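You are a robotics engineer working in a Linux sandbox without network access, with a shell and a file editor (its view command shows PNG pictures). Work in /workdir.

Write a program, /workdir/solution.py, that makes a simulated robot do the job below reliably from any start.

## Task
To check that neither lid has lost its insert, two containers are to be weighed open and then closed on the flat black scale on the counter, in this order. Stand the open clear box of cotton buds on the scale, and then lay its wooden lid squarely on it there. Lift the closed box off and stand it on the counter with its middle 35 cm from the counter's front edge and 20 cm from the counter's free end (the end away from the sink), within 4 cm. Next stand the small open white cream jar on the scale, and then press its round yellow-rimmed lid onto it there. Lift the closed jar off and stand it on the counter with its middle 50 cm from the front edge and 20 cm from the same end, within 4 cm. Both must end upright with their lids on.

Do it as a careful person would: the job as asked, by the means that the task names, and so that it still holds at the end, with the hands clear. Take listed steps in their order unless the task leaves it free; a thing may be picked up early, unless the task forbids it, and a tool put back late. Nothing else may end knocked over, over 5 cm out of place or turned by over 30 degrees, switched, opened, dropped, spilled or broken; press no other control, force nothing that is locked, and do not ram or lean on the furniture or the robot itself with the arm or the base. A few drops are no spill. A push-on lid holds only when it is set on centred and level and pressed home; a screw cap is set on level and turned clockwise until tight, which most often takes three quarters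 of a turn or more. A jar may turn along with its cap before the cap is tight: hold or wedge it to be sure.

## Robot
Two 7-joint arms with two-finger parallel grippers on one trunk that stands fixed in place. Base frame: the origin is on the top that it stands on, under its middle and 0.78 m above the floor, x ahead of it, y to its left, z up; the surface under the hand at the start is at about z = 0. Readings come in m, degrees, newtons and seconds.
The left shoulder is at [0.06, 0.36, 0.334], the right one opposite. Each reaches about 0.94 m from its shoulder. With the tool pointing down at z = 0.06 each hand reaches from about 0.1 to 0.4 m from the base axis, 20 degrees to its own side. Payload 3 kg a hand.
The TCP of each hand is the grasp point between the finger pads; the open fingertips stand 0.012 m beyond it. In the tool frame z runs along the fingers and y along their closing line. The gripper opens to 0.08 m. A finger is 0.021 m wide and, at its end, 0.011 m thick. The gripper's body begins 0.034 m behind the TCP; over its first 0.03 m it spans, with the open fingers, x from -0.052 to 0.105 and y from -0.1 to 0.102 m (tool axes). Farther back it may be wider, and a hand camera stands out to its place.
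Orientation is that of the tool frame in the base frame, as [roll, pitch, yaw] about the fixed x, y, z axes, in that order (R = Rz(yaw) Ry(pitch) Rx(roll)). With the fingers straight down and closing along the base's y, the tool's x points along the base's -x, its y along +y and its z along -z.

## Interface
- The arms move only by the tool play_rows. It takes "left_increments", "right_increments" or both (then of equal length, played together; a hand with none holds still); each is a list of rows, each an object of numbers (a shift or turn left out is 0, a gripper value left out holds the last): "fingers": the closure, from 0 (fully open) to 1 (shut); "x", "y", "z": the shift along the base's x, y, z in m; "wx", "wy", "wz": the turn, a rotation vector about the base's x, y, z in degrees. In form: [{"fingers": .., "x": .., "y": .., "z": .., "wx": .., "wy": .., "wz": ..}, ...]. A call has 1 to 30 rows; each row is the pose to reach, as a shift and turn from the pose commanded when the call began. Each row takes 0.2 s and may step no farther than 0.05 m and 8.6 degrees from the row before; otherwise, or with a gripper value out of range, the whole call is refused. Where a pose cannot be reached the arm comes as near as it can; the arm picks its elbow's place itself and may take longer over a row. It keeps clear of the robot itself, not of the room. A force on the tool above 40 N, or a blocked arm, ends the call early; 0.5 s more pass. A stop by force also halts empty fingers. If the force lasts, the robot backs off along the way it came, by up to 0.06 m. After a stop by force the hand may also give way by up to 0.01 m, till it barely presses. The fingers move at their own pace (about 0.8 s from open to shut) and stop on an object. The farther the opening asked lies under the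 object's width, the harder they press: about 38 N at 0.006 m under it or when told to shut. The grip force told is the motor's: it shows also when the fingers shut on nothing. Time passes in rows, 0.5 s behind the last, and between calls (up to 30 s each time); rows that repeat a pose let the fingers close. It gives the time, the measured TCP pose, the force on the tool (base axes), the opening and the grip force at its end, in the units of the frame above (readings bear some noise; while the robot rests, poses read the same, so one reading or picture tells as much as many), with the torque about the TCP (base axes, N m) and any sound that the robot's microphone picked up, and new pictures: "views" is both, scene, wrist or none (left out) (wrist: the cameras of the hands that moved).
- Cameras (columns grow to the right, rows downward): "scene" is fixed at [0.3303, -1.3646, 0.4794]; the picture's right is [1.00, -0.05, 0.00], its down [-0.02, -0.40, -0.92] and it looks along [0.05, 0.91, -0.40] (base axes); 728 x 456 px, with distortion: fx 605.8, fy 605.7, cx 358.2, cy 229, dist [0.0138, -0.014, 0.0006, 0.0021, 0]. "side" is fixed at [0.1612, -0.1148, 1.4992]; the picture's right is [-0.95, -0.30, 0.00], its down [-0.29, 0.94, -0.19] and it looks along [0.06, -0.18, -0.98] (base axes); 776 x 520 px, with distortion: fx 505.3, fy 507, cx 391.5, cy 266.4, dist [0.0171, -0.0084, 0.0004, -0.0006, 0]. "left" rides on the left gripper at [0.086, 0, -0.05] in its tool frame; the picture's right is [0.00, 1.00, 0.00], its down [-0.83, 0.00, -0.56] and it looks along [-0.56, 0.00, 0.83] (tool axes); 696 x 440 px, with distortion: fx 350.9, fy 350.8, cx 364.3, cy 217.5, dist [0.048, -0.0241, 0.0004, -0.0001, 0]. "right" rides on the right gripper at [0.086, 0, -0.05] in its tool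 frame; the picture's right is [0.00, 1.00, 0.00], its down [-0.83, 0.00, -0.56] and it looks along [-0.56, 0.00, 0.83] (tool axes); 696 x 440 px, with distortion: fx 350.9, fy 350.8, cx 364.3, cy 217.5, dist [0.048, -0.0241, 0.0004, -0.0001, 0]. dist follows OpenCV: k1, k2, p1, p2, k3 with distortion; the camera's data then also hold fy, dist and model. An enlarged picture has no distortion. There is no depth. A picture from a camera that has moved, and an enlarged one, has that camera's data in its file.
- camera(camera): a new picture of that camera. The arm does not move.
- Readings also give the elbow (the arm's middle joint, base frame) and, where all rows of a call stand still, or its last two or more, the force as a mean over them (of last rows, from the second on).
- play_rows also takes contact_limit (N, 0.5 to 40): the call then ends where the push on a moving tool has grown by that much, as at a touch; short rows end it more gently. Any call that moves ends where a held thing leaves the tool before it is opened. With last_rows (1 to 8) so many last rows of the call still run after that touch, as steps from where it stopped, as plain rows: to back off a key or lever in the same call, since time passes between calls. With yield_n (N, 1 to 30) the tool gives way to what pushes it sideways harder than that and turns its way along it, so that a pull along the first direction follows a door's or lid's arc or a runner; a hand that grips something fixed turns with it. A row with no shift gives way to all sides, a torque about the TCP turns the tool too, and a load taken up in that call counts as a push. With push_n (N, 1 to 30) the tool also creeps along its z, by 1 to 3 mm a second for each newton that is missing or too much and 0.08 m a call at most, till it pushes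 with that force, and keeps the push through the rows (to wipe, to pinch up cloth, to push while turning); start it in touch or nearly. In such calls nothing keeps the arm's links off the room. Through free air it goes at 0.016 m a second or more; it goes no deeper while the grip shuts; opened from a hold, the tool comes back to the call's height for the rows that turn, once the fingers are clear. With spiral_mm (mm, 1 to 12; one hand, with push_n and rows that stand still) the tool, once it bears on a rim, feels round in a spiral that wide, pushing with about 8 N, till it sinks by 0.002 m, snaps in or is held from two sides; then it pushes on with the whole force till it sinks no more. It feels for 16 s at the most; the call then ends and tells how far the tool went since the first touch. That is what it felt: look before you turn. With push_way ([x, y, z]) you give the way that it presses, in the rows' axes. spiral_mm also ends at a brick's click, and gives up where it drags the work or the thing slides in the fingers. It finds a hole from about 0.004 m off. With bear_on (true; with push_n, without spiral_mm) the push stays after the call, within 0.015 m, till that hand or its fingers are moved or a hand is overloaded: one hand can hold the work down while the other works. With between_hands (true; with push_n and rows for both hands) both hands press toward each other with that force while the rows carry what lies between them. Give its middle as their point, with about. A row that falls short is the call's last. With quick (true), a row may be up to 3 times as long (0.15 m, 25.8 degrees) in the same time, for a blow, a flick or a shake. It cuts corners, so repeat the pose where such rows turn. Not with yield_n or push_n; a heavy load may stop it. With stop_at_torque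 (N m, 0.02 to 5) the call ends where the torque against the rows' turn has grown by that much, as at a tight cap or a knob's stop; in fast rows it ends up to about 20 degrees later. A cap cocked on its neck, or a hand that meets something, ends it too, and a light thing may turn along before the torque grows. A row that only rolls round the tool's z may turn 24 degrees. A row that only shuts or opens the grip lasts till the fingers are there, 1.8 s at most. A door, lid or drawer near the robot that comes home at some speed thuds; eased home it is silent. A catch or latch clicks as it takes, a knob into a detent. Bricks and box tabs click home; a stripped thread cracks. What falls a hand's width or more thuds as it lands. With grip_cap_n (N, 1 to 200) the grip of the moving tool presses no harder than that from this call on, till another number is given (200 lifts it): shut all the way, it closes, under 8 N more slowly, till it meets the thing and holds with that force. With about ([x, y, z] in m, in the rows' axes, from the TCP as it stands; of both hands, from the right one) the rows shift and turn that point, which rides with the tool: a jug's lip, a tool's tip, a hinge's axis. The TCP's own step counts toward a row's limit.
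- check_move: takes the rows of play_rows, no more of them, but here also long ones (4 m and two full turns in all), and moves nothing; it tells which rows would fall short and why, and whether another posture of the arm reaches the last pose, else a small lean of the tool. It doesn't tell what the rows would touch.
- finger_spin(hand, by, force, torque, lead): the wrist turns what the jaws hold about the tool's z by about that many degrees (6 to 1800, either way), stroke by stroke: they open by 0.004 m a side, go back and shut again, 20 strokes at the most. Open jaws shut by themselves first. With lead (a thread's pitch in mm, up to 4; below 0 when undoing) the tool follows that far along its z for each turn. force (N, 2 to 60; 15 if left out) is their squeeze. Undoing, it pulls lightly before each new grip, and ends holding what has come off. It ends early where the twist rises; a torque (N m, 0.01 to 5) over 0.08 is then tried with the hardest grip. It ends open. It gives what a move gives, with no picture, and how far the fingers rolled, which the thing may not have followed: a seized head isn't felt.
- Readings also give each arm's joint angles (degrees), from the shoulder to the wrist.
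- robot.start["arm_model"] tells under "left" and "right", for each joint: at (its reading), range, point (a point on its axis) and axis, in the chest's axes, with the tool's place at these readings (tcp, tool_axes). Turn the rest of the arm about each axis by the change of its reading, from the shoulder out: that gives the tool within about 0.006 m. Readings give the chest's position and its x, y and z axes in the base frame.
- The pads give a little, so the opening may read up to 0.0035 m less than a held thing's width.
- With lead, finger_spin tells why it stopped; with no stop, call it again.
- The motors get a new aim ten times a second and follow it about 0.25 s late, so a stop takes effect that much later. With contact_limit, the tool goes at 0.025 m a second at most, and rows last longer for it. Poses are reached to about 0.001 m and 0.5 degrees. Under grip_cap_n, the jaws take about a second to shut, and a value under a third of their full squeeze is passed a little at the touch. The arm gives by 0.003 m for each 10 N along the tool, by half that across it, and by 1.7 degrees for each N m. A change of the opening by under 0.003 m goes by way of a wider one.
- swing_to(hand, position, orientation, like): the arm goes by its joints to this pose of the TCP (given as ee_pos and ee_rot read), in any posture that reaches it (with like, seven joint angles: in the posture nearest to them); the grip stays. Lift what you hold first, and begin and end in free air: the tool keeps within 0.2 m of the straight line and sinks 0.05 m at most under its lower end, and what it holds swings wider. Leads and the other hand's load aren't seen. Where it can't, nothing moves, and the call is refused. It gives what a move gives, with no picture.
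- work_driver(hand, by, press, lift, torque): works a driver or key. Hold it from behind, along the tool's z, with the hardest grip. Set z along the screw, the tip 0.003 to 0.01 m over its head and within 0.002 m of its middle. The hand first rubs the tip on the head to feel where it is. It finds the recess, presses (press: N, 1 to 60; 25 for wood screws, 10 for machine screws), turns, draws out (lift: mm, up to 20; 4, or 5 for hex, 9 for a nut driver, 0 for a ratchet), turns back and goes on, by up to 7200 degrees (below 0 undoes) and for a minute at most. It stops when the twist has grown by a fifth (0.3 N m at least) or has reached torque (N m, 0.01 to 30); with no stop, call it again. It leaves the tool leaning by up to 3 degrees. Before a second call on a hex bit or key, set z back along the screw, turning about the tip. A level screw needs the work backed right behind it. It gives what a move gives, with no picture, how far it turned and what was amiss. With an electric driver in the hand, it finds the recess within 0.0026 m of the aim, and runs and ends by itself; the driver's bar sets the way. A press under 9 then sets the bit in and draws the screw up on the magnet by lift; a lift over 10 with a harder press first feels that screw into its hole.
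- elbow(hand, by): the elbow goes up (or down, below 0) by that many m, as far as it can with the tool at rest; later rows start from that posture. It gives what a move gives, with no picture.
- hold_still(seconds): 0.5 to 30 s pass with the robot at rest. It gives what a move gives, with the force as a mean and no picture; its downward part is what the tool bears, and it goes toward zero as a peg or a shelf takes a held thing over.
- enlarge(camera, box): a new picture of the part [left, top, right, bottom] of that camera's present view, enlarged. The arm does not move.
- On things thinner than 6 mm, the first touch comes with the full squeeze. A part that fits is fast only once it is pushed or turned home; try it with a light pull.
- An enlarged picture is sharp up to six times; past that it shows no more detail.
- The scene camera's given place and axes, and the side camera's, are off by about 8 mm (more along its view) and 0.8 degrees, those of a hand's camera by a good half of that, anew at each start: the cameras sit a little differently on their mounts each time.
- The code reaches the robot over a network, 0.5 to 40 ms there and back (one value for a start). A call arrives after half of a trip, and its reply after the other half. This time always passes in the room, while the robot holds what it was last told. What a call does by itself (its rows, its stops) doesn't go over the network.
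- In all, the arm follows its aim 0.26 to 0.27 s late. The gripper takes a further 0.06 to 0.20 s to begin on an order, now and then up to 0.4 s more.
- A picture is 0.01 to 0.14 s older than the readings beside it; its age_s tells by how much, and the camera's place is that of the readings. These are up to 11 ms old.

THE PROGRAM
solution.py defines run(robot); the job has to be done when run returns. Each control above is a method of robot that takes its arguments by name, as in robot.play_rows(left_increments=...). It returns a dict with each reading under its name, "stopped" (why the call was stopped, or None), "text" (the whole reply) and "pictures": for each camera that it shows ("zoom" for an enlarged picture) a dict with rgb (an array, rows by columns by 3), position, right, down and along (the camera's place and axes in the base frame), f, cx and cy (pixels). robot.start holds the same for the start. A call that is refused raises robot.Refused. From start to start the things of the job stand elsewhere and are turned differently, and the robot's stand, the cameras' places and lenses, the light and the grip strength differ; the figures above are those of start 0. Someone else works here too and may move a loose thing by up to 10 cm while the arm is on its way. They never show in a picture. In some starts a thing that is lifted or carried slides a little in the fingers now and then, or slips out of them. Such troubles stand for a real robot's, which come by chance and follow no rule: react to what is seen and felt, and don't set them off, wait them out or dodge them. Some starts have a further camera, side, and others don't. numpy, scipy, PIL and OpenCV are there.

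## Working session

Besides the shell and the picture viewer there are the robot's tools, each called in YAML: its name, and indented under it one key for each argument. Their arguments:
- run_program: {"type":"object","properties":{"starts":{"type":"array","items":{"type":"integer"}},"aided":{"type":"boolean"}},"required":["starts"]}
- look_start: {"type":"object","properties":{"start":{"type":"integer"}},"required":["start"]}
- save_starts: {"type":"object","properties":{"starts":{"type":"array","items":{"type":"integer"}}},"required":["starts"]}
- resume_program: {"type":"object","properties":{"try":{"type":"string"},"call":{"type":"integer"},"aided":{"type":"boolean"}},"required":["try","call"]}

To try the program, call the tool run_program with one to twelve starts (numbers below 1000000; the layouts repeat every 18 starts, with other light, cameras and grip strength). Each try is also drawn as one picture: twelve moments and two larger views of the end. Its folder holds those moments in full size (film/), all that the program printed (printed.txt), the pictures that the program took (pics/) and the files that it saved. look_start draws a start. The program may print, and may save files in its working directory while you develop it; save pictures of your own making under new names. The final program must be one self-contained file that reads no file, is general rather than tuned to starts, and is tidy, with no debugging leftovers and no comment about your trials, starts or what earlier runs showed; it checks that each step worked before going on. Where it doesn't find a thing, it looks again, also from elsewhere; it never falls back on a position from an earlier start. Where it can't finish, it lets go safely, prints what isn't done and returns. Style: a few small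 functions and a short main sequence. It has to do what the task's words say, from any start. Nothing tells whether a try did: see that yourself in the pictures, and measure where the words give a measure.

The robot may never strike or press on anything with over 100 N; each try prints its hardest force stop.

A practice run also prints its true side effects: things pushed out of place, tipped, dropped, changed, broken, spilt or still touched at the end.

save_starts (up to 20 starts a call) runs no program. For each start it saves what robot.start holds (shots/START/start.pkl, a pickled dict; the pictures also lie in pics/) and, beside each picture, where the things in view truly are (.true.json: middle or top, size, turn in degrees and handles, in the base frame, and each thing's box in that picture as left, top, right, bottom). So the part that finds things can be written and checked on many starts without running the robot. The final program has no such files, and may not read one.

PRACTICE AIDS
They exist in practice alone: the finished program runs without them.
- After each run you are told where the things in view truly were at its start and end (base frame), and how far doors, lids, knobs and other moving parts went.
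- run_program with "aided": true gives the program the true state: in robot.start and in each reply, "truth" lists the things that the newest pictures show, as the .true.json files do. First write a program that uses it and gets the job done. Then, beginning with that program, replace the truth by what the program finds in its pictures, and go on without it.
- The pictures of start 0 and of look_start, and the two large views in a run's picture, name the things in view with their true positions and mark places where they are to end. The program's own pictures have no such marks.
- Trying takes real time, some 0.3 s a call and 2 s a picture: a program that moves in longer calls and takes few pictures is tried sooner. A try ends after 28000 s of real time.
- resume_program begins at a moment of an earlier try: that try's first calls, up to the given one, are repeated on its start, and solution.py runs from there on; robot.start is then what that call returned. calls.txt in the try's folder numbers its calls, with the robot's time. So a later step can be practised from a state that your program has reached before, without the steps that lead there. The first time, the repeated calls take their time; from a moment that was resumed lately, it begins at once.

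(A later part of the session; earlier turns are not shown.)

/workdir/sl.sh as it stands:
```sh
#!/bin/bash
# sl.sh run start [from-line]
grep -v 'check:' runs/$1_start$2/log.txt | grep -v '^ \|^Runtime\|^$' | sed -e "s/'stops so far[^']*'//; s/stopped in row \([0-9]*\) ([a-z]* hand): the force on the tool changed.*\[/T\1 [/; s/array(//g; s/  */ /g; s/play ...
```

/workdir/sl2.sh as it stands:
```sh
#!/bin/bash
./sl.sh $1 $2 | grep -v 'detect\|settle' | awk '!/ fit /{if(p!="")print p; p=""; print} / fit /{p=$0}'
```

```bash
cd /workdir && cp main.py solution.py; W=220 ./sl2.sh 052 308 | sed "s/wall.*'sca'/sca/; s/'woo.*'box': [^]]*]//; s/} \[.*//" | head -40
```

```text
[28|308s] survey [-0.066 -0.548] sca: [0.27, -0.088, 0.0, 0.0], 'yel': [0.322, -0.16, 0.024, 0.0], 'jar': [0.248, -0.042, 0.024, 0.0]
[28|308s] put_lid_on jar
[30|308s] plan 2 left 0 [ 0.322 -0.16 0.0385 -195. 0. ] via [0. 0.] lift 0.036 [0. 0.] end [ 0.248 -0.042 0.0915 -195. 0. ]
[33|334s] fit 20 yellow lid [ 0.3204 -0.1627 0.024 0. ] share 0.64 err [-1.6 0.3 0. ] yaw -72.0 tilt 180
[33|334s] UPTURNED yellow lid
[37|344s] move yellow lid
[39|344s] plan 5 left 0 [ 0.3204 -0.1627 0.0415 -180. 25. ] via [0. 0.] lift 0.036 [0. 0.] end [ 0.434 -0.348 0.0535 -210. -80. ]
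[41|353s] fit 23 yellow lid [ 0.3214 -0.1626 0.024 0. ] share 0.94 err [-0.6 0.4 0. ] yaw -72.0 tilt 180
[41|353s] UPTURNED yellow lid
[48|362s] pr left [0.3217, -0.1629, 0.0414] F [-0.3, 0.2, 0.5] gap 0.0797 
[49|364s] grip left 1 0.0708 30.8 [ 0.3218 -0.163 0.0414 -180.1 24.8 ]
[51|372s] pr left [0.4338, -0.3482, 0.0613] F [-0.2, -2.4, 1.2] gap 0.0708 T12 
[52|373s] pr left [0.4345, -0.3481, 0.061] F [-0.1, -0.4, 1.9] gap 0.0708 T3 
[54|376s] fit 26 yellow lid [ 0.4407 -0.3403 0. 0. ] share 0.96 err [-1.3 -0.3 0. ] yaw -74.0 tilt 0
[58|388s] put_lid_on jar
[60|388s] plan 9 right 0 [ 0.4407 -0.3403 0.0145 30. 0. ] via [0. 0.] lift 0.042 [0. 0.] end [ 0.2484 -0.0449 0.0915 30. 0. ]
[62|399s] fit 46 yellow lid [ 0.442 -0.3404 0. 0. ] share 0.98 err [ 0. -0.4 0. ] yaw -74.0 tilt 0
[68|408s] pr right [0.441, -0.3406, 0.015] F [0.2, -0.4, -0.1] gap 0.0802 
[73|412s] grip right 1 0.0709 30.5 [ 0.442 -0.3409 0.0139 29.8 0. ]
[74|417s] fit 48 yellow lid [ 0.2493 -0.0448 0.0925 30.3 ] share 0.99 err [ 0.3 0.2 -0.5] yaw -43.7 tilt 0
[78|422s] pr right [0.254, -0.042, 0.0878] F [0.0, -0.7, 0.7] gap 0.0709 
[80|426s] pr right [0.2473, -0.0459, 0.0824] F [-0.5, -2.0, 4.0] gap 0.0709 
[81|428s] pr right [0.2468, -0.0455, 0.0813] F [0.9, -0.2, 0.9] gap 0.0709 T4 ['heard: snap']
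[82|429s] pr right [0.2469, -0.0457, 0.0813] F [-0.7, 0.5, 2.2] gap 0.0709 T3 
[84|431s] fit 51 yellow lid [ 0.2473 -0.0451 0.067 0. ] share 1.00 err [ 0.3 -0.1 -1. ] yaw -74.0 tilt 0
[87|437s] move yellow lid
[89|437s] plan 13 right 0 [ 0.2473 -0.0451 0.07 30. 0. ] via [0. 0.] lift 0.020 [0. 0.] end [ 0.434 -0.348 0.046 30. 0. ]
[90|442s] fit 54 yellow lid [ 0.2474 -0.0453 0.067 0. ] share 1.00 err [ 0.4 -0.3 -1. ] yaw -74.0 tilt 0
[95|450s] pr right [0.2472, -0.0447, 0.07] F [0.6, 0.4, -0.1] gap 0.0799 
[97|452s] grip right 1 0.0713 31.3 [ 0.2473 -0.0455 0.0699 30.3 -0. ]
[99|462s] pr right [0.4343, -0.3479, 0.0462] F [-0.9, -0.5, -0.5] gap 0.0713 T19 
[100|462s] pr right [0.4343, -0.3478, 0.0459] F [-0.7, 0.1, -0.4] gap 0.0713 T2 
[102|465s] fit 57 yellow lid [ 0.4344 -0.3476 0.043 0. ] share 1.00 err [ 0.4 0.4 -1. ] yaw -74.0 tilt 0
[127|510s] survey [-0.069 -0.546] sca: [0.271, -0.088, 0.0, 0.0], 'yel': [0.431, -0.344, 0.043, 0.0]
[127|510s] end
```

```bash
cd /workdir && cp main.py main_v11.py && cp main.py solution.py && diff main_v10.py main.py | grep -v '^---' | cut -c1-125; wc -l main.py
```

```text
20,21c20,22
< # share: how much of its outline has to lie on a picture's edges.
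< Kind = namedtuple("Kind", "body mark least share", defaults=[0.55])
> # share: how much of its outline has to lie on a picture's edges; verge: how far outside that outline
> # the middle of something that lies on it may be seen.
> Kind = namedtuple("Kind", "body mark least share verge", defaults=[0.55, 0])
24c25
<     "box": Kind(Ring(0.045, 0.035, 0.04), Ring(0.036, 0.03, 0.006), 0.55, 0.4),
>     "box": Kind(Ring(0.045, 0.035, 0.04), Ring(0.036, 0.03, 0.006), 0.55, 0.4, 0.01),
27c28
<     "yellow lid": Kind(Ring(0.036, None, 0.01), Ring(0.036, None, 0.01), 0.33),
>     "yellow lid": Kind(Ring(0.036, None, 0.01), Ring(0.036, None, 0.01), 0.24),
37,38c38,40
< # is held, and turn the heading's angle to the thing's length. A thing's first grip is its best.
< Grip = namedtuple("Grip", "z ahead leans gap turn", defaults=[0])
> # is held, turn the heading's angle to the thing's length, and tip how far the lean changes on the way.
> # A thing's first grip is its best.
> Grip = namedtuple("Grip", "z ahead leans gap turn tip", defaults=[0, 0])
65a68,69
> # An upturned lid is stood on its edge, past upright, so that it sinks onto its right side.
> TURN_OVER = Grip(0.0175, 0, (25,), 0.071, tip=-105)
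265a270,275
> def unlabelled(picture, place):
>     """Whether the yellow lid shows its plain inside rather than the white label on its top."""
>     middle = picture.plan_view(grid(*around(place, 0.012), 0.002, place[2] + 0.005))
>     return np.nanmean(likeness("yellow lid", middle)) > 0.6
> 
> 
449a460,463
>     def lower(self, pose):
>         """Lower the held thing to about this pose, or farther if it has slid; tells whether it stands."""
>         return any(self.touch(pose - depth * UP) for depth in (0.008, 0.05))
> 
454c468
<         self.touch(self.trail[0] - 0.003 * UP)
>         self.lower(self.trail[0])
575,576c589,590
<         self.places, self.let_go = {}, {}
<         self.pressed, self.tilted, self.tried = set(), set(), []
>         self.places, self.let_go, self.origins, self.seats = {}, {}, {}, {}
>         self.pressed, self.lies, self.tried = set(), dict.fromkeys(KINDS, "flat"), []
597,601d610
<     def spare_place(self):
<         room = self.room()
<         return max((self.goal(pair) + [x, 0, 0, 0] for pair in PAIRS for x in (0, 0.12)),
<                    key=lambda place: room(place[:3]))
< 
607c616,617
<         return depth_in(KINDS[pair.container].body, *(lid - container)[:2], container[3]) > -0.01
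>         kind = KINDS[pair.container]
>         return depth_in(kind.body, *(lid - container)[:2], container[3]) > -kind.verge
611c621
<         return pair.lid in self.pressed and self.covered(pair) and (pair.snaps or pair.lid not in self.tilted)
>         return pair.lid in self.pressed and self.covered(pair) and (pair.snaps or self.lies[pair.lid] == "flat")
673c683
<         """Find a thing close up, near where it is expected, and note its place and whether it is tilted."""
>         """Find a thing close up, near where it is expected, and note its place and how it lies."""
686,687c696,698
<         if abs(place[2] - level) < slack and share > least:
<             self.tilted.discard(name)
>         upturned = name == "yellow lid" and unlabelled(picture, place)
>         if upturned or (abs(place[2] - level) < slack and share > least):
>             self.lies[name] = "upturned" if upturned else "flat"
692c703
<             self.tilted.add(name)
>             self.lies[name] = "tilted"
725c736
<         found = []
>         found, tip = [], [0, 0, body.a * bool(grip.tip), 0, grip.tip]
727c738
<             ends = [(arm.strain(room, [hover(end), end]), end) for end in grasps(body, grip, target)]
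>             ends = [(arm.strain(room, [hover(end), end]), end) for end in np.add(grasps(body, grip, target), tip)]
733c744,745
<                                   if end[4] == grasp[4] and cost + price < np.inf), key=lambda item: item[0])
>                                   if end[4] == grasp[4] + grip.tip and cost + price < np.inf),
>                                  key=lambda item: item[0])
757c769
<         was_tilted = name in self.tilted
>         lay = self.lies[name]
762c774
<         if np.any(abs(fresh - grasp)[:4] > [0.015, 0.015, 0.008, 12]) or was_tilted != (name in self.tilted):
>         if np.any(abs(fresh - grasp)[:4] > [0.015, 0.015, 0.008, 12]) or lay != self.lies[name]:
779,782c791,799
<     def move(self, name, body, grips, target, below=0):
<         """Carry a thing to a place; a closed container goes by its lid's name and reaches so far below it."""
<         plan = self.plan(name, body, grips, self.places[name] - [0, 0, below, 0], target)
<         if plan is None:
>     def move(self, name, body, grips, *targets, below=0):
>         """Carry a thing to the first of these places that it can be brought to.
> 
>         A closed container goes by its lid's name and reaches so far below it.
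>         """
>         for target in targets:
>             if plan := self.plan(name, body, grips, self.places[name] - [0, 0, below, 0], target):
>                 break
>         else:
787,788c804
<             if not arm.touch(plan.carry[-1] - 0.008 * UP):
<                 self.pressed.discard(name)
>             if not arm.lower(plan.carry[-1]):
792a809,811
>             if name in SEATS and arm.pose[2] > plan.carry[-1][2] + 0.03:
>                 self.pressed.add(name)
>                 raise Trouble(f"the {name} holds and has brought its container along")
830c849
<         was_tilted = name in self.tilted
>         lay = self.lies[name]
832c851
<         if np.linalg.norm(moved) > 0.02 or was_tilted != (name in self.tilted):
>         if np.linalg.norm(moved) > 0.02 or lay != self.lies[name]:
853c872
<         if depth(place) > (0 if prop == "scale" else -0.01) or depth(outline_points([body], place)) < -gap:
>         if depth(place) > -KINDS[prop].verge or depth(outline_points([body], place)) < -gap:
870a890
>         """Stand the open container on the scale's middle, or a little aside if its lid has fallen there."""
871a892,893
>         away = (self.pan(0) - self.places[pair.lid]) * [1, 1, 0, 0]
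>         aside = away / np.linalg.norm(away) * np.clip(0.12 - np.linalg.norm(away), 0, 0.05)
875c897
<             ways = self.options(room, body, pair.grip, self.pan(yaw), self.goal(pair))
>             ways = self.options(room, body, pair.grip, self.pan(yaw) + aside, self.goal(pair))
878c900
<         self.move(name, body, GRIPS[name], self.pan(min(range(-90, 90, 15), key=later) if body.b else 0))
>         self.move(name, body, GRIPS[name], self.pan(min(range(-90, 90, 15), key=later) if body.b else 0) + aside)
883c905
<         grips = [] if pair.lid in self.tilted else GRIPS[pair.lid]
>         grips = GRIPS[pair.lid] if self.lies[pair.lid] == "flat" else []
884a907,909
>         if plan is None and np.linalg.norm((lid - before)[:2]) < 0.1:
>             self.lies[pair.lid] = "flat"
>             return self.stand_on_scale(pair)
890a916,917
>         self.origins[pair.lid] = np.append(lid[:3], lid[3] if body.b else np.nan)
>         self.seats[pair.lid] = container + [0, 0, pair.seat, 0]
908c935
<         self.spot(arm.picture(hover(arm.pose)), pair.lid, container + [0, 0, pair.seat, 0])
>         self.spot(arm.picture(hover(arm.pose)), pair.lid, self.seats[pair.lid])
912c939
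<         self.move(pair.lid, lid._replace(z=pair.seat + lid.z), [pair.grip], target, pair.seat)
>         self.move(pair.lid, lid._replace(z=pair.seat + lid.z), [pair.grip], target, below=pair.seat)
919,921c946,954
<         grip = GRIPS[pair.lid][0]
<         self.move(pair.lid, KINDS[pair.lid].body, [grip, grip._replace(z=grip.z + 0.001, leans=(-25,))],
<                   self.spare_place())
>         self.places.pop(pair.container, None)
>         body, grip, lid = KINDS[pair.lid].body, GRIPS[pair.lid][0], self.places[pair.lid]
>         off = complex(*(lid - self.seats.get(pair.lid, lid))[:2])
>         if body.b is None and abs(off) > 0.007:
>             # Off the middle a round lid hangs down outward, so the fingers have to close across that way.
>             body, grip = body._replace(b=body.a), grip._replace(z=0.008, turn=np.angle(off, deg=True))
>         spare = self.goal(PAIRS[-1])
>         self.move(pair.lid, body, [grip, grip._replace(z=grip.z + 0.001, leans=(-25,))],
>                   self.origins.get(pair.lid, spare), spare)
929a963,964
>         elif self.lies[pair.lid] == "upturned":
>             self.move(pair.lid, KINDS[pair.lid].body, [TURN_OVER], *map(self.goal, PAIRS[::-1]))
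1033 main.py
```

```bash
cd /workdir && cmp main.py solution.py && cmp main.py main_v11.py && wc -l solution.py && ls runs | tail -5
```

```text
1033 solution.py
049_start308
049_start309
050_start308
051_start308
052_start308
```

run_program:
  starts: [312,313,314,315,316,317,318,319,320,321,322,323]

```text
start 312: the program ran to its end; ended at 182 s after 139 calls; force stops 0; side effects: none; picture: runs/053_start312/film.png
truly, at the start (base frame, m): cotton bud box middle [0.493, -0.383, 0.02], turned -21.0 degrees; bathroom scale pan top [0.27, -0.572, 0.024], turned 0.0 degrees; cotton bud box lid middle [0.483, -0.549, 0.006], turned -90.0 degrees; bathroom counter top [0.32, -0.215, 0.0], turned 0.0 degrees; body butter jar middle [0.054, -0.15, 0.025], turned 120.0 degrees; soap pump middle [0.414, -0.08, 0.165], slid to -0.0 (shut 0.0, open 0.016); soap pump collar middle [0.43, -0.08, 0.076], turned 0.0 degrees; tilting mirror glass middle [0.6, 0.03, 0.19], turned to 0.0 degrees (shut 0.0, open 40.0); soap dispenser middle [0.43, -0.08, 0.068], turned 0.0 degrees; tumbler middle [0.5, -0.2, 0.046], turned -90.0 degrees; toothpaste tube middle [0.63, -0.15, 0.083], turned -90.0 degrees; lid middle [0.61, -0.29, 0.202], turned -90.0 degrees; stand mirror middle [0.6, 0.03, 0.097], turned 0.0 degrees; cotton bud middle [0.483, -0.407, 0.006], turned -21.0 degrees; cotton bud middle [0.486, -0.396, 0.006], turned -21.0 degrees; cotton bud middle [0.487, -0.403, 0.006], turned -21.0 degrees
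truly, at the end (base frame, m): cotton bud box middle [0.273, -0.586, 0.044], turned 60.0 degrees; bathroom scale pan top [0.27, -0.572, 0.024], turned 0.0 degrees; cotton bud box lid middle [0.483, -0.549, 0.006], turned -90.0 degrees; bathroom counter top [0.32, -0.215, 0.0], turned 0.0 degrees; body butter jar middle [0.054, -0.15, 0.025], turned 120.0 degrees; cotton bud middle [0.284, -0.595, 0.03], turned 60.0 degrees; cotton bud middle [0.28, -0.591, 0.03], turned 59.0 degrees; cotton bud middle [0.295, -0.599, 0.03], turned 59.0 degrees; cotton bud middle [0.291, -0.595, 0.03], turned 60.0 degrees; cotton bud middle [0.27, -0.587, 0.03], turned 60.0 degrees; cotton bud middle [0.277, -0.586, 0.03], turned 59.0 degrees; cotton bud middle [0.266, -0.582, 0.03], turned 60.0 degrees; cotton bud middle [0.262, -0.578, 0.03], turned 60.0 degrees; cotton bud middle [0.256, -0.578, 0.03], turned 59.0 degrees; cotton bud middle [0.252, -0.574, 0.03], turned 60.0 degrees; bathroom scale middle [0.27, -0.59, 0.012], turned 0.0 degrees
truly, parts that move: soap pump slides from 0 (shut) to 16 (open) mm: -0 at the start, -0 to -0 on the way, -0 at the end; tilting mirror glass turns from 0 (shut) to 40 (open) degrees: 0 at the start, 0 to 0 on the way, 0 at the end; ceiling light switch turns from -7 (shut) to 7 (open) degrees: 7 at the start, 7 to 7 on the way, 7 at the end; mirror light switch turns from -7 (shut) to 7 (open) degrees: 7 at the start, 7 to 7 on the way, 7 at the end; fan switch turns from -7 (shut) to 7 (open) degrees: -7 at the start, -7 to -7 on the way, -7 at the end; conditioner bottle flip lid turns from 0 (shut) to 150 (open) degrees: -0 at the start, -0 to -0 on the way, -0 at the end; toothbrush button slides from 0 (shut) to 2 (open) mm: -0 at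 the start, -0 to -0 on the way, -0 at the end
Looking again: the right hand lost what it held.
Looking again: the right hand did not arrive: out of reach.
Looking again: the right hand did not arrive: out of reach.
Looking again: the right hand did not arrive: out of reach.
Looking again: the right hand did not arrive: out of reach.
Looking again: the right hand did not arrive: out of reach.
Looking again: the right hand did not arrive: out of reach.
Looking again: the right hand did not arrive: out of reach.
Looking again: the right hand did not arrive: out of reach.
Looking again: the right hand did not arrive: out of reach.
Looking again: the right hand did not arrive: out of reach.
Looking again: the right hand did not arrive: out of reach.
Not done: box, jar

start 313: the program ran to its end; ended at 460 s after 255 calls; force stops 0; side effects: none; picture: runs/053_start313/film.png
truly, at the start (base frame, m): cotton bud box middle [0.475, 0.21, 0.02], turned 0.0 degrees; bathroom scale pan top [0.27, 0.028, 0.024], turned 0.0 degrees; cotton bud box lid middle [0.599, 0.141, 0.006], turned -51.0 degrees; bathroom counter top [0.32, 0.385, 0.0], turned 0.0 degrees; body butter jar middle [0.174, 0.247, 0.025], turned -142.0 degrees; conditioner bottle flip lid middle [0.61, -0.16, 0.2], turned to -0.0 degrees (shut 0.0, open 150.0); lid middle [0.61, 0.31, 0.202], turned -90.0 degrees; conditioner bottle middle [0.61, -0.16, 0.097], turned -90.0 degrees; mouthwash bottle middle [0.61, 0.31, 0.107], turned -90.0 degrees; soap pump middle [0.414, 0.52, 0.165], slid to -0.0 (shut 0.0, open 0.016); soap pump collar middle [0.43, 0.52, 0.076], turned 0.0 degrees; toothpaste tube middle [0.63, 0.45, 0.083], turned -90.0 degrees; tumbler middle [0.5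, 0.4, 0.046], turned -90.0 degrees; tilting mirror glass middle [0.6, 0.63, 0.19], turned to 0.0 degrees (shut 0.0, open 40.0); soap dispenser middle [0.43, 0.52, 0.068], turned 0.0 degrees; succulent middle [0.635, -0.36, 0.053], turned -90.0 degrees
truly, at the end (base frame, m): cotton bud box middle [0.283, -0.248, 0.02], turned -45.0 degrees; bathroom scale pan top [0.27, 0.028, 0.024], turned 0.0 degrees; cotton bud box lid middle [0.282, -0.246, 0.042], turned -45.0 degrees; bathroom counter top [0.32, 0.385, 0.0], turned 0.0 degrees; body butter jar middle [0.434, -0.249, 0.025], turned -142.0 degrees; soap pump middle [0.414, 0.52, 0.165], slid to -0.0 (shut 0.0, open 0.016); lid middle [0.61, 0.31, 0.202], turned -90.0 degrees; soap pump collar middle [0.43, 0.52, 0.076], turned 0.0 degrees
truly, parts that move: conditioner bottle flip lid turns from 0 (shut) to 150 (open) degrees: -0 at the start, -0 to -0 on the way, -0 at the end; soap pump slides from 0 (shut) to 16 (open) mm: -0 at the start, -0 to -0 on the way, -0 at the end; tilting mirror glass turns from 0 (shut) to 40 (open) degrees: 0 at the start, 0 to 0 on the way, 0 at the end
Looking again: the jar is not in the fingers.
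Both containers were weighed open and closed, and stand shut at their places.

start 314: the program ran to its end; ended at 550 s after 569 calls; force stops 0; side effects: none; picture: runs/053_start314/film.png
truly, at the start (base frame, m): cotton bud box middle [0.475, 0.11, 0.02], turned 0.0 degrees; bathroom scale pan top [0.27, -0.072, 0.024], turned 0.0 degrees; cotton bud box lid middle [0.617, -0.025, 0.006], turned 47.0 degrees; bathroom counter top [0.32, 0.285, 0.0], turned 0.0 degrees; body butter jar middle [0.074, 0.224, 0.025], turned 120.0 degrees; conditioner bottle flip lid middle [0.61, -0.26, 0.2], turned to -0.0 degrees (shut 0.0, open 150.0); lid middle [0.61, 0.21, 0.202], turned -90.0 degrees; conditioner bottle middle [0.61, -0.26, 0.097], turned -90.0 degrees; succulent middle [0.635, -0.46, 0.053], turned -90.0 degrees; mouthwash bottle middle [0.61, 0.21, 0.107], turned -90.0 degrees; lid middle [0.51, -0.16, 0.005], turned 0.0 degrees; toothpaste tube middle [0.63, 0.35, 0.083], turned -90.0 degrees; tumbler middle [0.5, 0.3, 0.046], turned -90.0 degrees; soap pump middle [0.414, 0.42, 0.165], slid to -0.0 (shut 0.0, open 0.016); cotton bud middle [0.475, 0.136, 0.006], turned 0.0 degrees; cotton bud middle [0.477, 0.124, 0.006], turned 0.0 degrees
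truly, at the end (base frame, m): cotton bud box middle [0.284, -0.351, 0.02], turned -30.0 degrees; bathroom scale pan top [0.27, -0.072, 0.024], turned 0.0 degrees; cotton bud box lid middle [0.283, -0.35, 0.042], turned 150.0 degrees; bathroom counter top [0.32, 0.285, 0.0], turned 0.0 degrees; body butter jar middle [0.434, -0.349, 0.025], turned 117.0 degrees; soap pump middle [0.414, 0.42, 0.165], slid to -0.0 (shut 0.0, open 0.016); soap pump collar middle [0.43, 0.42, 0.076], turned 0.0 degrees; conditioner bottle flip lid middle [0.61, -0.26, 0.2], turned to -0.0 degrees (shut 0.0, open 150.0); tilting mirror glass middle [0.6, 0.53, 0.19], turned to 0.0 degrees (shut 0.0, open 40.0); lid middle [0.61, 0.21, 0.202], turned -90.0 degrees; soap dispenser middle [0.43, 0.42, 0.068], turned 0.0 degrees; lid middle [0.434, -0.349, 0.048], turned -1.0 degrees
truly, parts that move: conditioner bottle flip lid turns from 0 (shut) to 150 (open) degrees: -0 at the start, -0 to -0 on the way, -0 at the end; soap pump slides from 0 (shut) to 16 (open) mm: -0 at the start, -0 to -0 on the way, -0 at the end; tilting mirror glass turns from 0 (shut) to 40 (open) degrees: 0 at the start, 0 to 0 on the way, 0 at the end
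Looking again: a finger met something beside the jar.
Both containers were weighed open and closed, and stand shut at their places.

start 315: the program ran to its end; ended at 393 s after 235 calls; force stops 0; side effects: none; picture: runs/053_start315/film.png
truly, at the start (base frame, m): cotton bud box middle [0.475, 0.11, 0.02], turned 0.0 degrees; bathroom scale pan top [0.27, -0.072, 0.024], turned 0.0 degrees; cotton bud box lid middle [0.618, 0.021, 0.006], turned 46.0 degrees; bathroom counter top [0.32, 0.285, 0.0], turned 0.0 degrees; body butter jar middle [0.105, 0.222, 0.025], turned 25.0 degrees; conditioner bottle flip lid middle [0.61, -0.26, 0.2], turned to -0.0 degrees (shut 0.0, open 150.0); lid middle [0.61, 0.21, 0.202], turned -90.0 degrees; conditioner bottle middle [0.61, -0.26, 0.097], turned -90.0 degrees; mouthwash bottle middle [0.61, 0.21, 0.107], turned -90.0 degrees; soap pump middle [0.414, 0.42, 0.165], slid to -0.0 (shut 0.0, open 0.016); succulent middle [0.635, -0.46, 0.053], turned -90.0 degrees; soap pump collar middle [0.43, 0.42, 0.076], turned 0.0 degrees; tumbler middle [0.5, 0.3, 0.046], turned -90.0 degrees; lid middle [0.51, -0.16, 0.005], turned 0.0 degrees; toothpaste tube middle [0.63, 0.35, 0.083], turned -90.0 degrees; cotton bud middle [0.475, 0.136, 0.006], turned 0.0 degrees
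truly, at the end (base frame, m): cotton bud box middle [0.286, -0.344, 0.02], turned -31.0 degrees; bathroom scale pan top [0.27, -0.072, 0.024], turned 0.0 degrees; cotton bud box lid middle [0.284, -0.345, 0.042], turned 149.0 degrees; bathroom counter top [0.32, 0.285, 0.0], turned 0.0 degrees; body butter jar middle [0.435, -0.345, 0.025], turned 25.0 degrees; soap pump middle [0.414, 0.42, 0.165], slid to -0.0 (shut 0.0, open 0.016); soap pump collar middle [0.43, 0.42, 0.076], turned 0.0 degrees; conditioner bottle flip lid middle [0.61, -0.26, 0.2], turned to -0.0 degrees (shut 0.0, open 150.0); tilting mirror glass middle [0.6, 0.53, 0.19], turned to 0.0 degrees (shut 0.0, open 40.0); lid middle [0.61, 0.21, 0.202], turned -90.0 degrees; soap dispenser middle [0.43, 0.42, 0.068], turned 0.0 degrees; lid middle [0.435, -0.345, 0.048], turned 1.0 degrees
truly, parts that move: conditioner bottle flip lid turns from 0 (shut) to 150 (open) degrees: -0 at the start, -0 to -0 on the way, -0 at the end; soap pump slides from 0 (shut) to 16 (open) mm: -0 at the start, -0 to -0 on the way, -0 at the end; tilting mirror glass turns from 0 (shut) to 40 (open) degrees: 0 at the start, 0 to 0 on the way, 0 at the end
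Both containers were weighed open and closed, and stand shut at their places.

start 316: the program ran to its end; ended at 355 s after 191 calls; force stops 0; side effects: none; picture: runs/053_start316/film.png
truly, at the start (base frame, m): cotton bud box middle [0.475, 0.11, 0.02], turned 0.0 degrees; bathroom scale pan top [0.27, -0.072, 0.024], turned 0.0 degrees; cotton bud box lid middle [0.617, -0.058, 0.006], turned 159.0 degrees; bathroom counter top [0.32, 0.285, 0.0], turned 0.0 degrees; body butter jar middle [0.159, 0.174, 0.025], turned -179.0 degrees; conditioner bottle flip lid middle [0.61, -0.26, 0.2], turned to -0.0 degrees (shut 0.0, open 150.0); lid middle [0.61, 0.21, 0.202], turned -90.0 degrees; conditioner bottle middle [0.61, -0.26, 0.097], turned -90.0 degrees; mouthwash bottle middle [0.61, 0.21, 0.107], turned -90.0 degrees; cotton bud middle [0.477, 0.124, 0.006], turned 0.0 degrees; cotton bud middle [0.475, 0.136, 0.006], turned 0.0 degrees; succulent middle [0.635, -0.46, 0.053], turned -90.0 degrees; cotton bud middle [0.475, 0.119, 0.006], turned 0.0 degrees; cotton bud middle [0.473, 0.13, 0.006], turned 0.0 degrees; cotton bud middle [0.477, 0.107, 0.006], turned 0.0 degrees; cotton bud middle [0.473, 0.113, 0.006], turned 0.0 degrees
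truly, at the end (base frame, m): cotton bud box middle [0.282, -0.352, 0.02], turned -60.0 degrees; bathroom scale pan top [0.27, -0.072, 0.024], turned 0.0 degrees; cotton bud box lid middle [0.283, -0.353, 0.042], turned 120.0 degrees; bathroom counter top [0.32, 0.285, 0.0], turned 0.0 degrees; body butter jar middle [0.429, -0.355, 0.025], turned -179.0 degrees; soap pump middle [0.414, 0.42, 0.165], slid to -0.0 (shut 0.0, open 0.016); soap pump collar middle [0.43, 0.42, 0.076], turned 0.0 degrees; conditioner bottle flip lid middle [0.61, -0.26, 0.2], turned to -0.0 degrees (shut 0.0, open 150.0); tilting mirror glass middle [0.6, 0.53, 0.19], turned to 0.0 degrees (shut 0.0, open 40.0); lid middle [0.61, 0.21, 0.202], turned -90.0 degrees; soap dispenser middle [0.43, 0.42, 0.068], turned 0.0 degrees; lid middle [0.429, -0.355, 0.048], turned 0.0 degrees
truly, parts that move: conditioner bottle flip lid turns from 0 (shut) to 150 (open) degrees: -0 at the start, -0 to -0 on the way, -0 at the end; soap pump slides from 0 (shut) to 16 (open) mm: -0 at the start, -0 to -0 on the way, -0 at the end; tilting mirror glass turns from 0 (shut) to 40 (open) degrees: 0 at the start, 0 to 0 on the way, 0 at the end
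Both containers were weighed open and closed, and stand shut at their places.

start 317: the program ran to its end; ended at 956 s after 507 calls; force stops 0; side effects: none; picture: runs/053_start317/film.png
truly, at the start (base frame, m): cotton bud box middle [0.468, 0.125, 0.02], turned 24.0 degrees; bathroom scale pan top [0.27, -0.072, 0.024], turned 0.0 degrees; cotton bud box lid middle [0.491, -0.031, 0.006], turned -152.0 degrees; bathroom counter top [0.32, 0.285, 0.0], turned 0.0 degrees; body butter jar middle [0.024, 0.136, 0.025], turned -99.0 degrees; lid middle [0.61, 0.21, 0.202], turned -90.0 degrees; conditioner bottle flip lid middle [0.61, -0.26, 0.2], turned to -0.0 degrees (shut 0.0, open 150.0); mouthwash bottle middle [0.61, 0.21, 0.107], turned -90.0 degrees; conditioner bottle middle [0.61, -0.26, 0.097], turned -90.0 degrees; toothpaste tube middle [0.63, 0.35, 0.083], turned -90.0 degrees; tumbler middle [0.5, 0.3, 0.046], turned -90.0 degrees; cotton bud middle [0.478, 0.107, 0.006], turned 24.0 degrees; cotton bud middle [0.471, 0.123, 0.006], turned 23.0 degrees; cotton bud middle [0.478, 0.101, 0.006], turned 24.0 degrees; cotton bud middle [0.472, 0.117, 0.006], turned 23.0 degrees; cotton bud middle [0.464, 0.139, 0.006], turned 24.0 degrees
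truly, at the end (base frame, m): cotton bud box middle [0.285, -0.354, 0.02], turned -91.0 degrees; bathroom scale pan top [0.27, -0.072, 0.024], turned 0.0 degrees; cotton bud box lid middle [0.284, -0.353, 0.042], turned 89.0 degrees; bathroom counter top [0.32, 0.285, 0.0], turned 0.0 degrees; body butter jar middle [0.435, -0.353, 0.025], turned -99.0 degrees; soap pump middle [0.414, 0.42, 0.165], slid to -0.0 (shut 0.0, open 0.016); soap pump collar middle [0.43, 0.42, 0.076], turned 0.0 degrees; conditioner bottle flip lid middle [0.61, -0.26, 0.2], turned to -0.0 degrees (shut 0.0, open 150.0); lid middle [0.61, 0.21, 0.202], turned -90.0 degrees; soap dispenser middle [0.43, 0.42, 0.068], turned 0.0 degrees; lid middle [0.435, -0.353, 0.048], turned 0.0 degrees
truly, parts that move: conditioner bottle flip lid turns from 0 (shut) to 150 (open) degrees: -0 at the start, -0 to -0 on the way, -0 at the end; soap pump slides from 0 (shut) to 16 (open) mm: -0 at the start, -0 to -0 on the way, -0 at the end; tilting mirror glass turns from 0 (shut) to 40 (open) degrees: 0 at the start, 0 to 0 on the way, 0 at the end
Looking again: the left hand lost what it held.
Looking again: the left hand lost what it held.
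Looking again: the box or its lid is not found.
Both containers were weighed open and closed, and stand shut at their places.

start 318: the program ran to its end; ended at 361 s after 218 calls; force stops 0; side effects: none; picture: runs/053_start318/film.png
truly, at the start (base frame, m): cotton bud box middle [0.458, 0.214, 0.02], turned 2.0 degrees; bathroom scale pan top [0.27, 0.028, 0.024], turned 0.0 degrees; cotton bud box lid middle [0.557, 0.047, 0.006], turned 151.0 degrees; bathroom counter top [0.32, 0.385, 0.0], turned 0.0 degrees; body butter jar middle [0.04, 0.215, 0.025], turned -102.0 degrees; lid middle [0.61, 0.31, 0.202], turned -90.0 degrees; conditioner bottle flip lid middle [0.61, -0.16, 0.2], turned to -0.0 degrees (shut 0.0, open 150.0); mouthwash bottle middle [0.61, 0.31, 0.107], turned -90.0 degrees; conditioner bottle middle [0.61, -0.16, 0.097], turned -90.0 degrees; tumbler middle [0.5, 0.4, 0.046], turned -90.0 degrees; toothpaste tube middle [0.63, 0.45, 0.083], turned -90.0 degrees; cotton bud middle [0.457, 0.24, 0.006], turned 2.0 degrees; cotton bud middle [0.459, 0.229, 0.006], turned 3.0 degrees; cotton bud middle [0.455, 0.234, 0.006], turned 2.0 degrees; cotton bud middle [0.458, 0.223, 0.006], turned 3.0 degrees; cotton bud middle [0.456, 0.217, 0.006], turned 3.0 degrees
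truly, at the end (base frame, m): cotton bud box middle [0.284, -0.252, 0.02], turned -47.0 degrees; bathroom scale pan top [0.27, 0.028, 0.024], turned 0.0 degrees; cotton bud box lid middle [0.284, -0.254, 0.042], turned 133.0 degrees; bathroom counter top [0.32, 0.385, 0.0], turned 0.0 degrees; body butter jar middle [0.434, -0.253, 0.025], turned -103.0 degrees; lid middle [0.61, 0.31, 0.202], turned -90.0 degrees
truly, parts that move: conditioner bottle flip lid turns from 0 (shut) to 150 (open) degrees: -0 at the start, -0 to -0 on the way, -0 at the end; tilting mirror glass turns from 0 (shut) to 40 (open) degrees: 0 at the start, 0 to 0 on the way, 0 at the end; soap pump slides from 0 (shut) to 16 (open) mm: -0 at the start, -0 to -0 on the way, -0 at the end; right upper drawer slides from 0 (shut) to 410 (open) mm: 0 at the start, 0 to 0 on the way, 0 at the end
Both containers were weighed open and closed, and stand shut at their places.

start 319: the program ran to its end; ended at 492 s after 356 calls; force stops 0; side effects: none; picture: runs/053_start319/film.png
truly, at the start (base frame, m): cotton bud box middle [0.494, 0.19, 0.02], turned -153.0 degrees; bathroom scale pan top [0.27, 0.028, 0.024], turned 0.0 degrees; cotton bud box lid middle [0.489, 0.067, 0.006], turned 14.0 degrees; body butter jar middle [-0.014, 0.14, 0.025], turned -138.0 degrees; lid middle [0.61, 0.31, 0.202], turned -90.0 degrees; conditioner bottle flip lid middle [0.61, -0.16, 0.2], turned to -0.0 degrees (shut 0.0, open 150.0); mouthwash bottle middle [0.61, 0.31, 0.107], turned -90.0 degrees; conditioner bottle middle [0.61, -0.16, 0.097], turned -90.0 degrees; cotton bud middle [0.505, 0.173, 0.006], turned -154.0 degrees; cotton bud middle [0.497,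 0.188, 0.006], turned -153.0 degrees; cotton bud middle [0.498, 0.182, 0.006], turned -153.0 degrees; cotton bud middle [0.506, 0.167, 0.006], turned -154.0 degrees; cotton bud middle [0.499, 0.176, 0.006], turned -153.0 degrees; cotton bud middle [0.489, 0.204, 0.006], turned -153.0 degrees; cotton bud middle [0.49, 0.198, 0.006], turned -154.0 degrees; cotton bud middle [0.491, 0.192, 0.006], turned -154.0 degrees
truly, at the end (base frame, m): cotton bud box middle [0.285, -0.254, 0.02], turned 135.0 degrees; bathroom scale pan top [0.269, 0.028, 0.024], turned 0.0 degrees; cotton bud box lid middle [0.284, -0.253, 0.042], turned -45.0 degrees; bathroom counter top [0.32, 0.385, 0.0], turned 0.0 degrees; body butter jar middle [0.435, -0.253, 0.025], turned -137.0 degrees; lid middle [0.61, 0.31, 0.202], turned -90.0 degrees
truly, parts that move: conditioner bottle flip lid turns from 0 (shut) to 150 (open) degrees: -0 at the start, -0 to -0 on the way, -0 at the end; soap pump slides from 0 (shut) to 16 (open) mm: -0 at the start, -0 to -0 on the way, -0 at the end; tilting mirror glass turns from 0 (shut) to 40 (open) degrees: 0 at the start, 0 to 0 on the way, 0 at the end; right upper drawer slides from 0 (shut) to 410 (open) mm: 0 at the start, 0 to 0 on the way, 0 at the end
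Looking again: the left hand lost what it held.
Both containers were weighed open and closed, and stand shut at their places.

start 320: the program ran to its end; ended at 357 s after 228 calls; force stops 0; side effects: none; picture: runs/053_start320/film.png
truly, at the start (base frame, m): cotton bud box middle [0.483, 0.092, 0.02], turned -11.0 degrees; bathroom scale pan top [0.27, -0.072, 0.024], turned 0.0 degrees; cotton bud box lid middle [0.605, -0.043, 0.006], turned 28.0 degrees; bathroom counter top [0.32, 0.285, 0.0], turned 0.0 degrees; body butter jar middle [0.0, 0.219, 0.025], turned -26.0 degrees; lid middle [0.61, 0.21, 0.202], turned -90.0 degrees; conditioner bottle flip lid middle [0.61, -0.26, 0.2], turned to -0.0 degrees (shut 0.0, open 150.0); mouthwash bottle middle [0.61, 0.21, 0.107], turned -90.0 degrees; conditioner bottle middle [0.61, -0.26, 0.097], turned -90.0 degrees; succulent middle [0.635, -0.46, 0.053], turned -90.0 degrees; toothpaste tube middle [0.63, 0.35, 0.083], turned -90.0 degrees; tumbler middle [0.5, 0.3, 0.046], turned -90.0 degrees; cotton bud middle [0.488, 0.118, 0.006], turned -11.0 degrees; cotton bud middle [0.485, 0.112, 0.006], turned -11.0 degrees; cotton bud middle [0.487, 0.106, 0.006], turned -11.0 degrees; cotton bud middle [0.485, 0.101, 0.006], turned -10.0 degrees
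truly, at the end (base frame, m): cotton bud box middle [0.283, -0.348, 0.02], turned -60.0 degrees; bathroom scale pan top [0.27, -0.072, 0.024], turned 0.0 degrees; cotton bud box lid middle [0.282, -0.347, 0.042], turned 120.0 degrees; bathroom counter top [0.32, 0.285, 0.0], turned 0.0 degrees; body butter jar middle [0.432, -0.348, 0.025], turned -26.0 degrees; soap pump middle [0.414, 0.42, 0.165], slid to -0.0 (shut 0.0, open 0.016); soap pump collar middle [0.43, 0.42, 0.076], turned 0.0 degrees; conditioner bottle flip lid middle [0.61, -0.26, 0.2], turned to -0.0 degrees (shut 0.0, open 150.0); tilting mirror glass middle [0.6, 0.53, 0.19], turned to 0.0 degrees (shut 0.0, open 40.0); lid middle [0.61, 0.21, 0.202], turned -90.0 degrees; soap dispenser middle [0.43, 0.42, 0.068], turned 0.0 degrees; lid middle [0.432, -0.348, 0.048], turned 0.0 degrees
truly, parts that move: conditioner bottle flip lid turns from 0 (shut) to 150 (open) degrees: -0 at the start, -0 to -0 on the way, -0 at the end; soap pump slides from 0 (shut) to 16 (open) mm: -0 at the start, -0 to -0 on the way, -0 at the end; tilting mirror glass turns from 0 (shut) to 40 (open) degrees: 0 at the start, 0 to 0 on the way, 0 at the end
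Both containers were weighed open and closed, and stand shut at their places.

start 321: the program ran to its end; ended at 339 s after 180 calls; force stops 0; side effects: none; picture: runs/053_start321/film.png
truly, at the start (base frame, m): cotton bud box middle [0.475, 0.21, 0.02], turned 0.0 degrees; bathroom scale pan top [0.27, 0.028, 0.024], turned 0.0 degrees; cotton bud box lid middle [0.5, 0.054, 0.006], turned -39.0 degrees; bathroom counter top [0.32, 0.385, 0.0], turned 0.0 degrees; body butter jar middle [0.213, 0.217, 0.025], turned 116.0 degrees; lid middle [0.61, 0.31, 0.202], turned -90.0 degrees; conditioner bottle flip lid middle [0.61, -0.16, 0.2], turned to -0.0 degrees (shut 0.0, open 150.0); conditioner bottle middle [0.61, -0.16, 0.097], turned -90.0 degrees; lid middle [0.51, -0.06, 0.005], turned 0.0 degrees; mouthwash bottle middle [0.61, 0.31, 0.107], turned -90.0 degrees; soap pump middle [0.414, 0.52, 0.165], slid to -0.0 (shut 0.0, open 0.016); tumbler middle [0.5, 0.4, 0.046], turned -90.0 degrees; toothpaste tube middle [0.63, 0.45, 0.083], turned -90.0 degrees; soap pump collar middle [0.43, 0.52, 0.076], turned 0.0 degrees; cotton bud middle [0.475, 0.236, 0.006], turned 0.0 degrees; cotton bud middle [0.473, 0.23, 0.006], turned 0.0 degrees
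truly, at the end (base frame, m): cotton bud box middle [0.281, -0.25, 0.02], turned -44.0 degrees; bathroom scale pan top [0.27, 0.028, 0.024], turned 0.0 degrees; cotton bud box lid middle [0.283, -0.25, 0.042], turned -44.0 degrees; bathroom counter top [0.32, 0.385, 0.0], turned 0.0 degrees; body butter jar middle [0.433, -0.251, 0.025], turned 117.0 degrees; soap pump middle [0.414, 0.52, 0.165], slid to -0.0 (shut 0.0, open 0.016); soap pump collar middle [0.43, 0.52, 0.076], turned 0.0 degrees; lid middle [0.61, 0.31, 0.202], turned -90.0 degrees
truly, parts that move: conditioner bottle flip lid turns from 0 (shut) to 150 (open) degrees: -0 at the start, -0 to -0 on the way, -0 at the end; soap pump slides from 0 (shut) to 16 (open) mm: -0 at the start, -0 to -0 on the way, -0 at the end; tilting mirror glass turns from 0 (shut) to 40 (open) degrees: 0 at the start, 0 to 0 on the way, 0 at the end
Both containers were weighed open and closed, and stand shut at their places.

start 322: the program ran to its end; ended at 390 s after 204 calls; force stops 0; side effects: none; picture: runs/053_start322/film.png
truly, at the start (base frame, m): cotton bud box middle [0.489, 0.22, 0.02], turned -110.0 degrees; bathroom scale pan top [0.27, 0.028, 0.024], turned 0.0 degrees; cotton bud box lid middle [0.643, 0.035, 0.006], turned -65.0 degrees; bathroom counter top [0.32, 0.385, 0.0], turned 0.0 degrees; body butter jar middle [0.167, 0.222, 0.025], turned -130.0 degrees; lid middle [0.61, 0.31, 0.202], turned -90.0 degrees; mouthwash bottle middle [0.61, 0.31, 0.107], turned -90.0 degrees; conditioner bottle flip lid middle [0.61, -0.16, 0.2], turned to -0.0 degrees (shut 0.0, open 150.0); toothpaste tube middle [0.63, 0.45, 0.083], turned -90.0 degrees; tumbler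 middle [0.5, 0.4, 0.046], turned -90.0 degrees; cotton bud middle [0.514, 0.211, 0.006], turned -110.0 degrees; cotton bud middle [0.509, 0.215, 0.006], turned -110.0 degrees; cotton bud middle [0.502, 0.214, 0.006], turned -110.0 degrees; cotton bud middle [0.497, 0.217, 0.006], turned -109.0 degrees; cotton bud middle [0.492, 0.221, 0.006], turned -110.0 degrees; cotton bud middle [0.486, 0.219, 0.006], turned -110.0 degrees
truly, at the end (base frame, m): cotton bud box middle [0.289, -0.246, 0.02], turned -45.0 degrees; bathroom scale pan top [0.27, 0.028, 0.024], turned 0.0 degrees; cotton bud box lid middle [0.289, -0.246, 0.042], turned -45.0 degrees; bathroom counter top [0.32, 0.385, 0.0], turned 0.0 degrees; body butter jar middle [0.439, -0.246, 0.025], turned -130.0 degrees; soap pump middle [0.414, 0.52, 0.165], slid to -0.0 (shut 0.0, open 0.016); lid middle [0.61, 0.31, 0.202], turned -90.0 degrees; soap pump collar middle [0.43, 0.52, 0.076], turned 0.0 degrees
truly, parts that move: conditioner bottle flip lid turns from 0 (shut) to 150 (open) degrees: -0 at the start, -0 to -0 on the way, -0 at the end; soap pump slides from 0 (shut) to 16 (open) mm: -0 at the start, -0 to -0 on the way, -0 at the end; tilting mirror glass turns from 0 (shut) to 40 (open) degrees: 0 at the start, 0 to 0 on the way, 0 at the end; right upper drawer slides from 0 (shut) to 410 (open) mm: 0 at the start, 0 to 0 on the way, 0 at the end
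Both containers were weighed open and closed, and stand shut at their places.

start 323: the program ran to its end; ended at 433 s after 456 calls; force stops 0; side effects: none; picture: runs/053_start323/film.png
truly, at the start (base frame, m): cotton bud box middle [0.475, 0.11, 0.02], turned 0.0 degrees; bathroom scale pan top [0.27, -0.072, 0.024], turned 0.0 degrees; cotton bud box lid middle [0.609, -0.008, 0.006], turned -148.0 degrees; bathroom counter top [0.32, 0.285, 0.0], turned 0.0 degrees; body butter jar middle [0.018, 0.173, 0.025], turned -144.0 degrees; lid middle [0.61, 0.21, 0.202], turned -90.0 degrees; conditioner bottle flip lid middle [0.61, -0.26, 0.2], turned to -0.0 degrees (shut 0.0, open 150.0); conditioner bottle middle [0.61, -0.26, 0.097], turned -90.0 degrees; mouthwash bottle middle [0.61, 0.21, 0.107], turned -90.0 degrees; toothpaste tube middle [0.63, 0.35, 0.083], turned -90.0 degrees; lid middle [0.51, -0.16, 0.005], turned 0.0 degrees; tumbler middle [0.5, 0.3, 0.046], turned -90.0 degrees; cotton bud middle [0.475, 0.136, 0.006], turned 0.0 degrees; succulent middle [0.635, -0.46, 0.053], turned -90.0 degrees; cotton bud middle [0.477, 0.124, 0.006], turned 0.0 degrees; cotton bud middle [0.473, 0.13, 0.006], turned 0.0 degrees
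truly, at the end (base frame, m): cotton bud box middle [0.287, -0.344, 0.02], turned -58.0 degrees; bathroom scale pan top [0.27, -0.072, 0.024], turned 0.0 degrees; cotton bud box lid middle [0.287, -0.345, 0.042], turned 122.0 degrees; bathroom counter top [0.32, 0.285, 0.0], turned 0.0 degrees; body butter jar middle [0.435, -0.343, 0.025], turned 83.0 degrees; soap pump middle [0.414, 0.42, 0.165], slid to -0.0 (shut 0.0, open 0.016); soap pump collar middle [0.43, 0.42, 0.076], turned 0.0 degrees; conditioner bottle flip lid middle [0.61, -0.26, 0.2], turned to -0.0 degrees (shut 0.0, open 150.0); tilting mirror glass middle [0.6, 0.53, 0.19], turned to 0.0 degrees (shut 0.0, open 40.0); lid middle [0.61, 0.21, 0.202], turned -90.0 degrees; soap dispenser middle [0.43, 0.42, 0.068], turned 0.0 degrees; lid middle [0.435, -0.343, 0.048], turned 1.0 degrees
truly, parts that move: conditioner bottle flip lid turns from 0 (shut) to 150 (open) degrees: -0 at the start, -0 to -0 on the way, -0 at the end; soap pump slides from 0 (shut) to 16 (open) mm: -0 at the start, -0 to -0 on the way, -0 at the end; tilting mirror glass turns from 0 (shut) to 40 (open) degrees: 0 at the start, 0 to 0 on the way, 0 at the end
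Both containers were weighed open and closed, and stand shut at their places.
```

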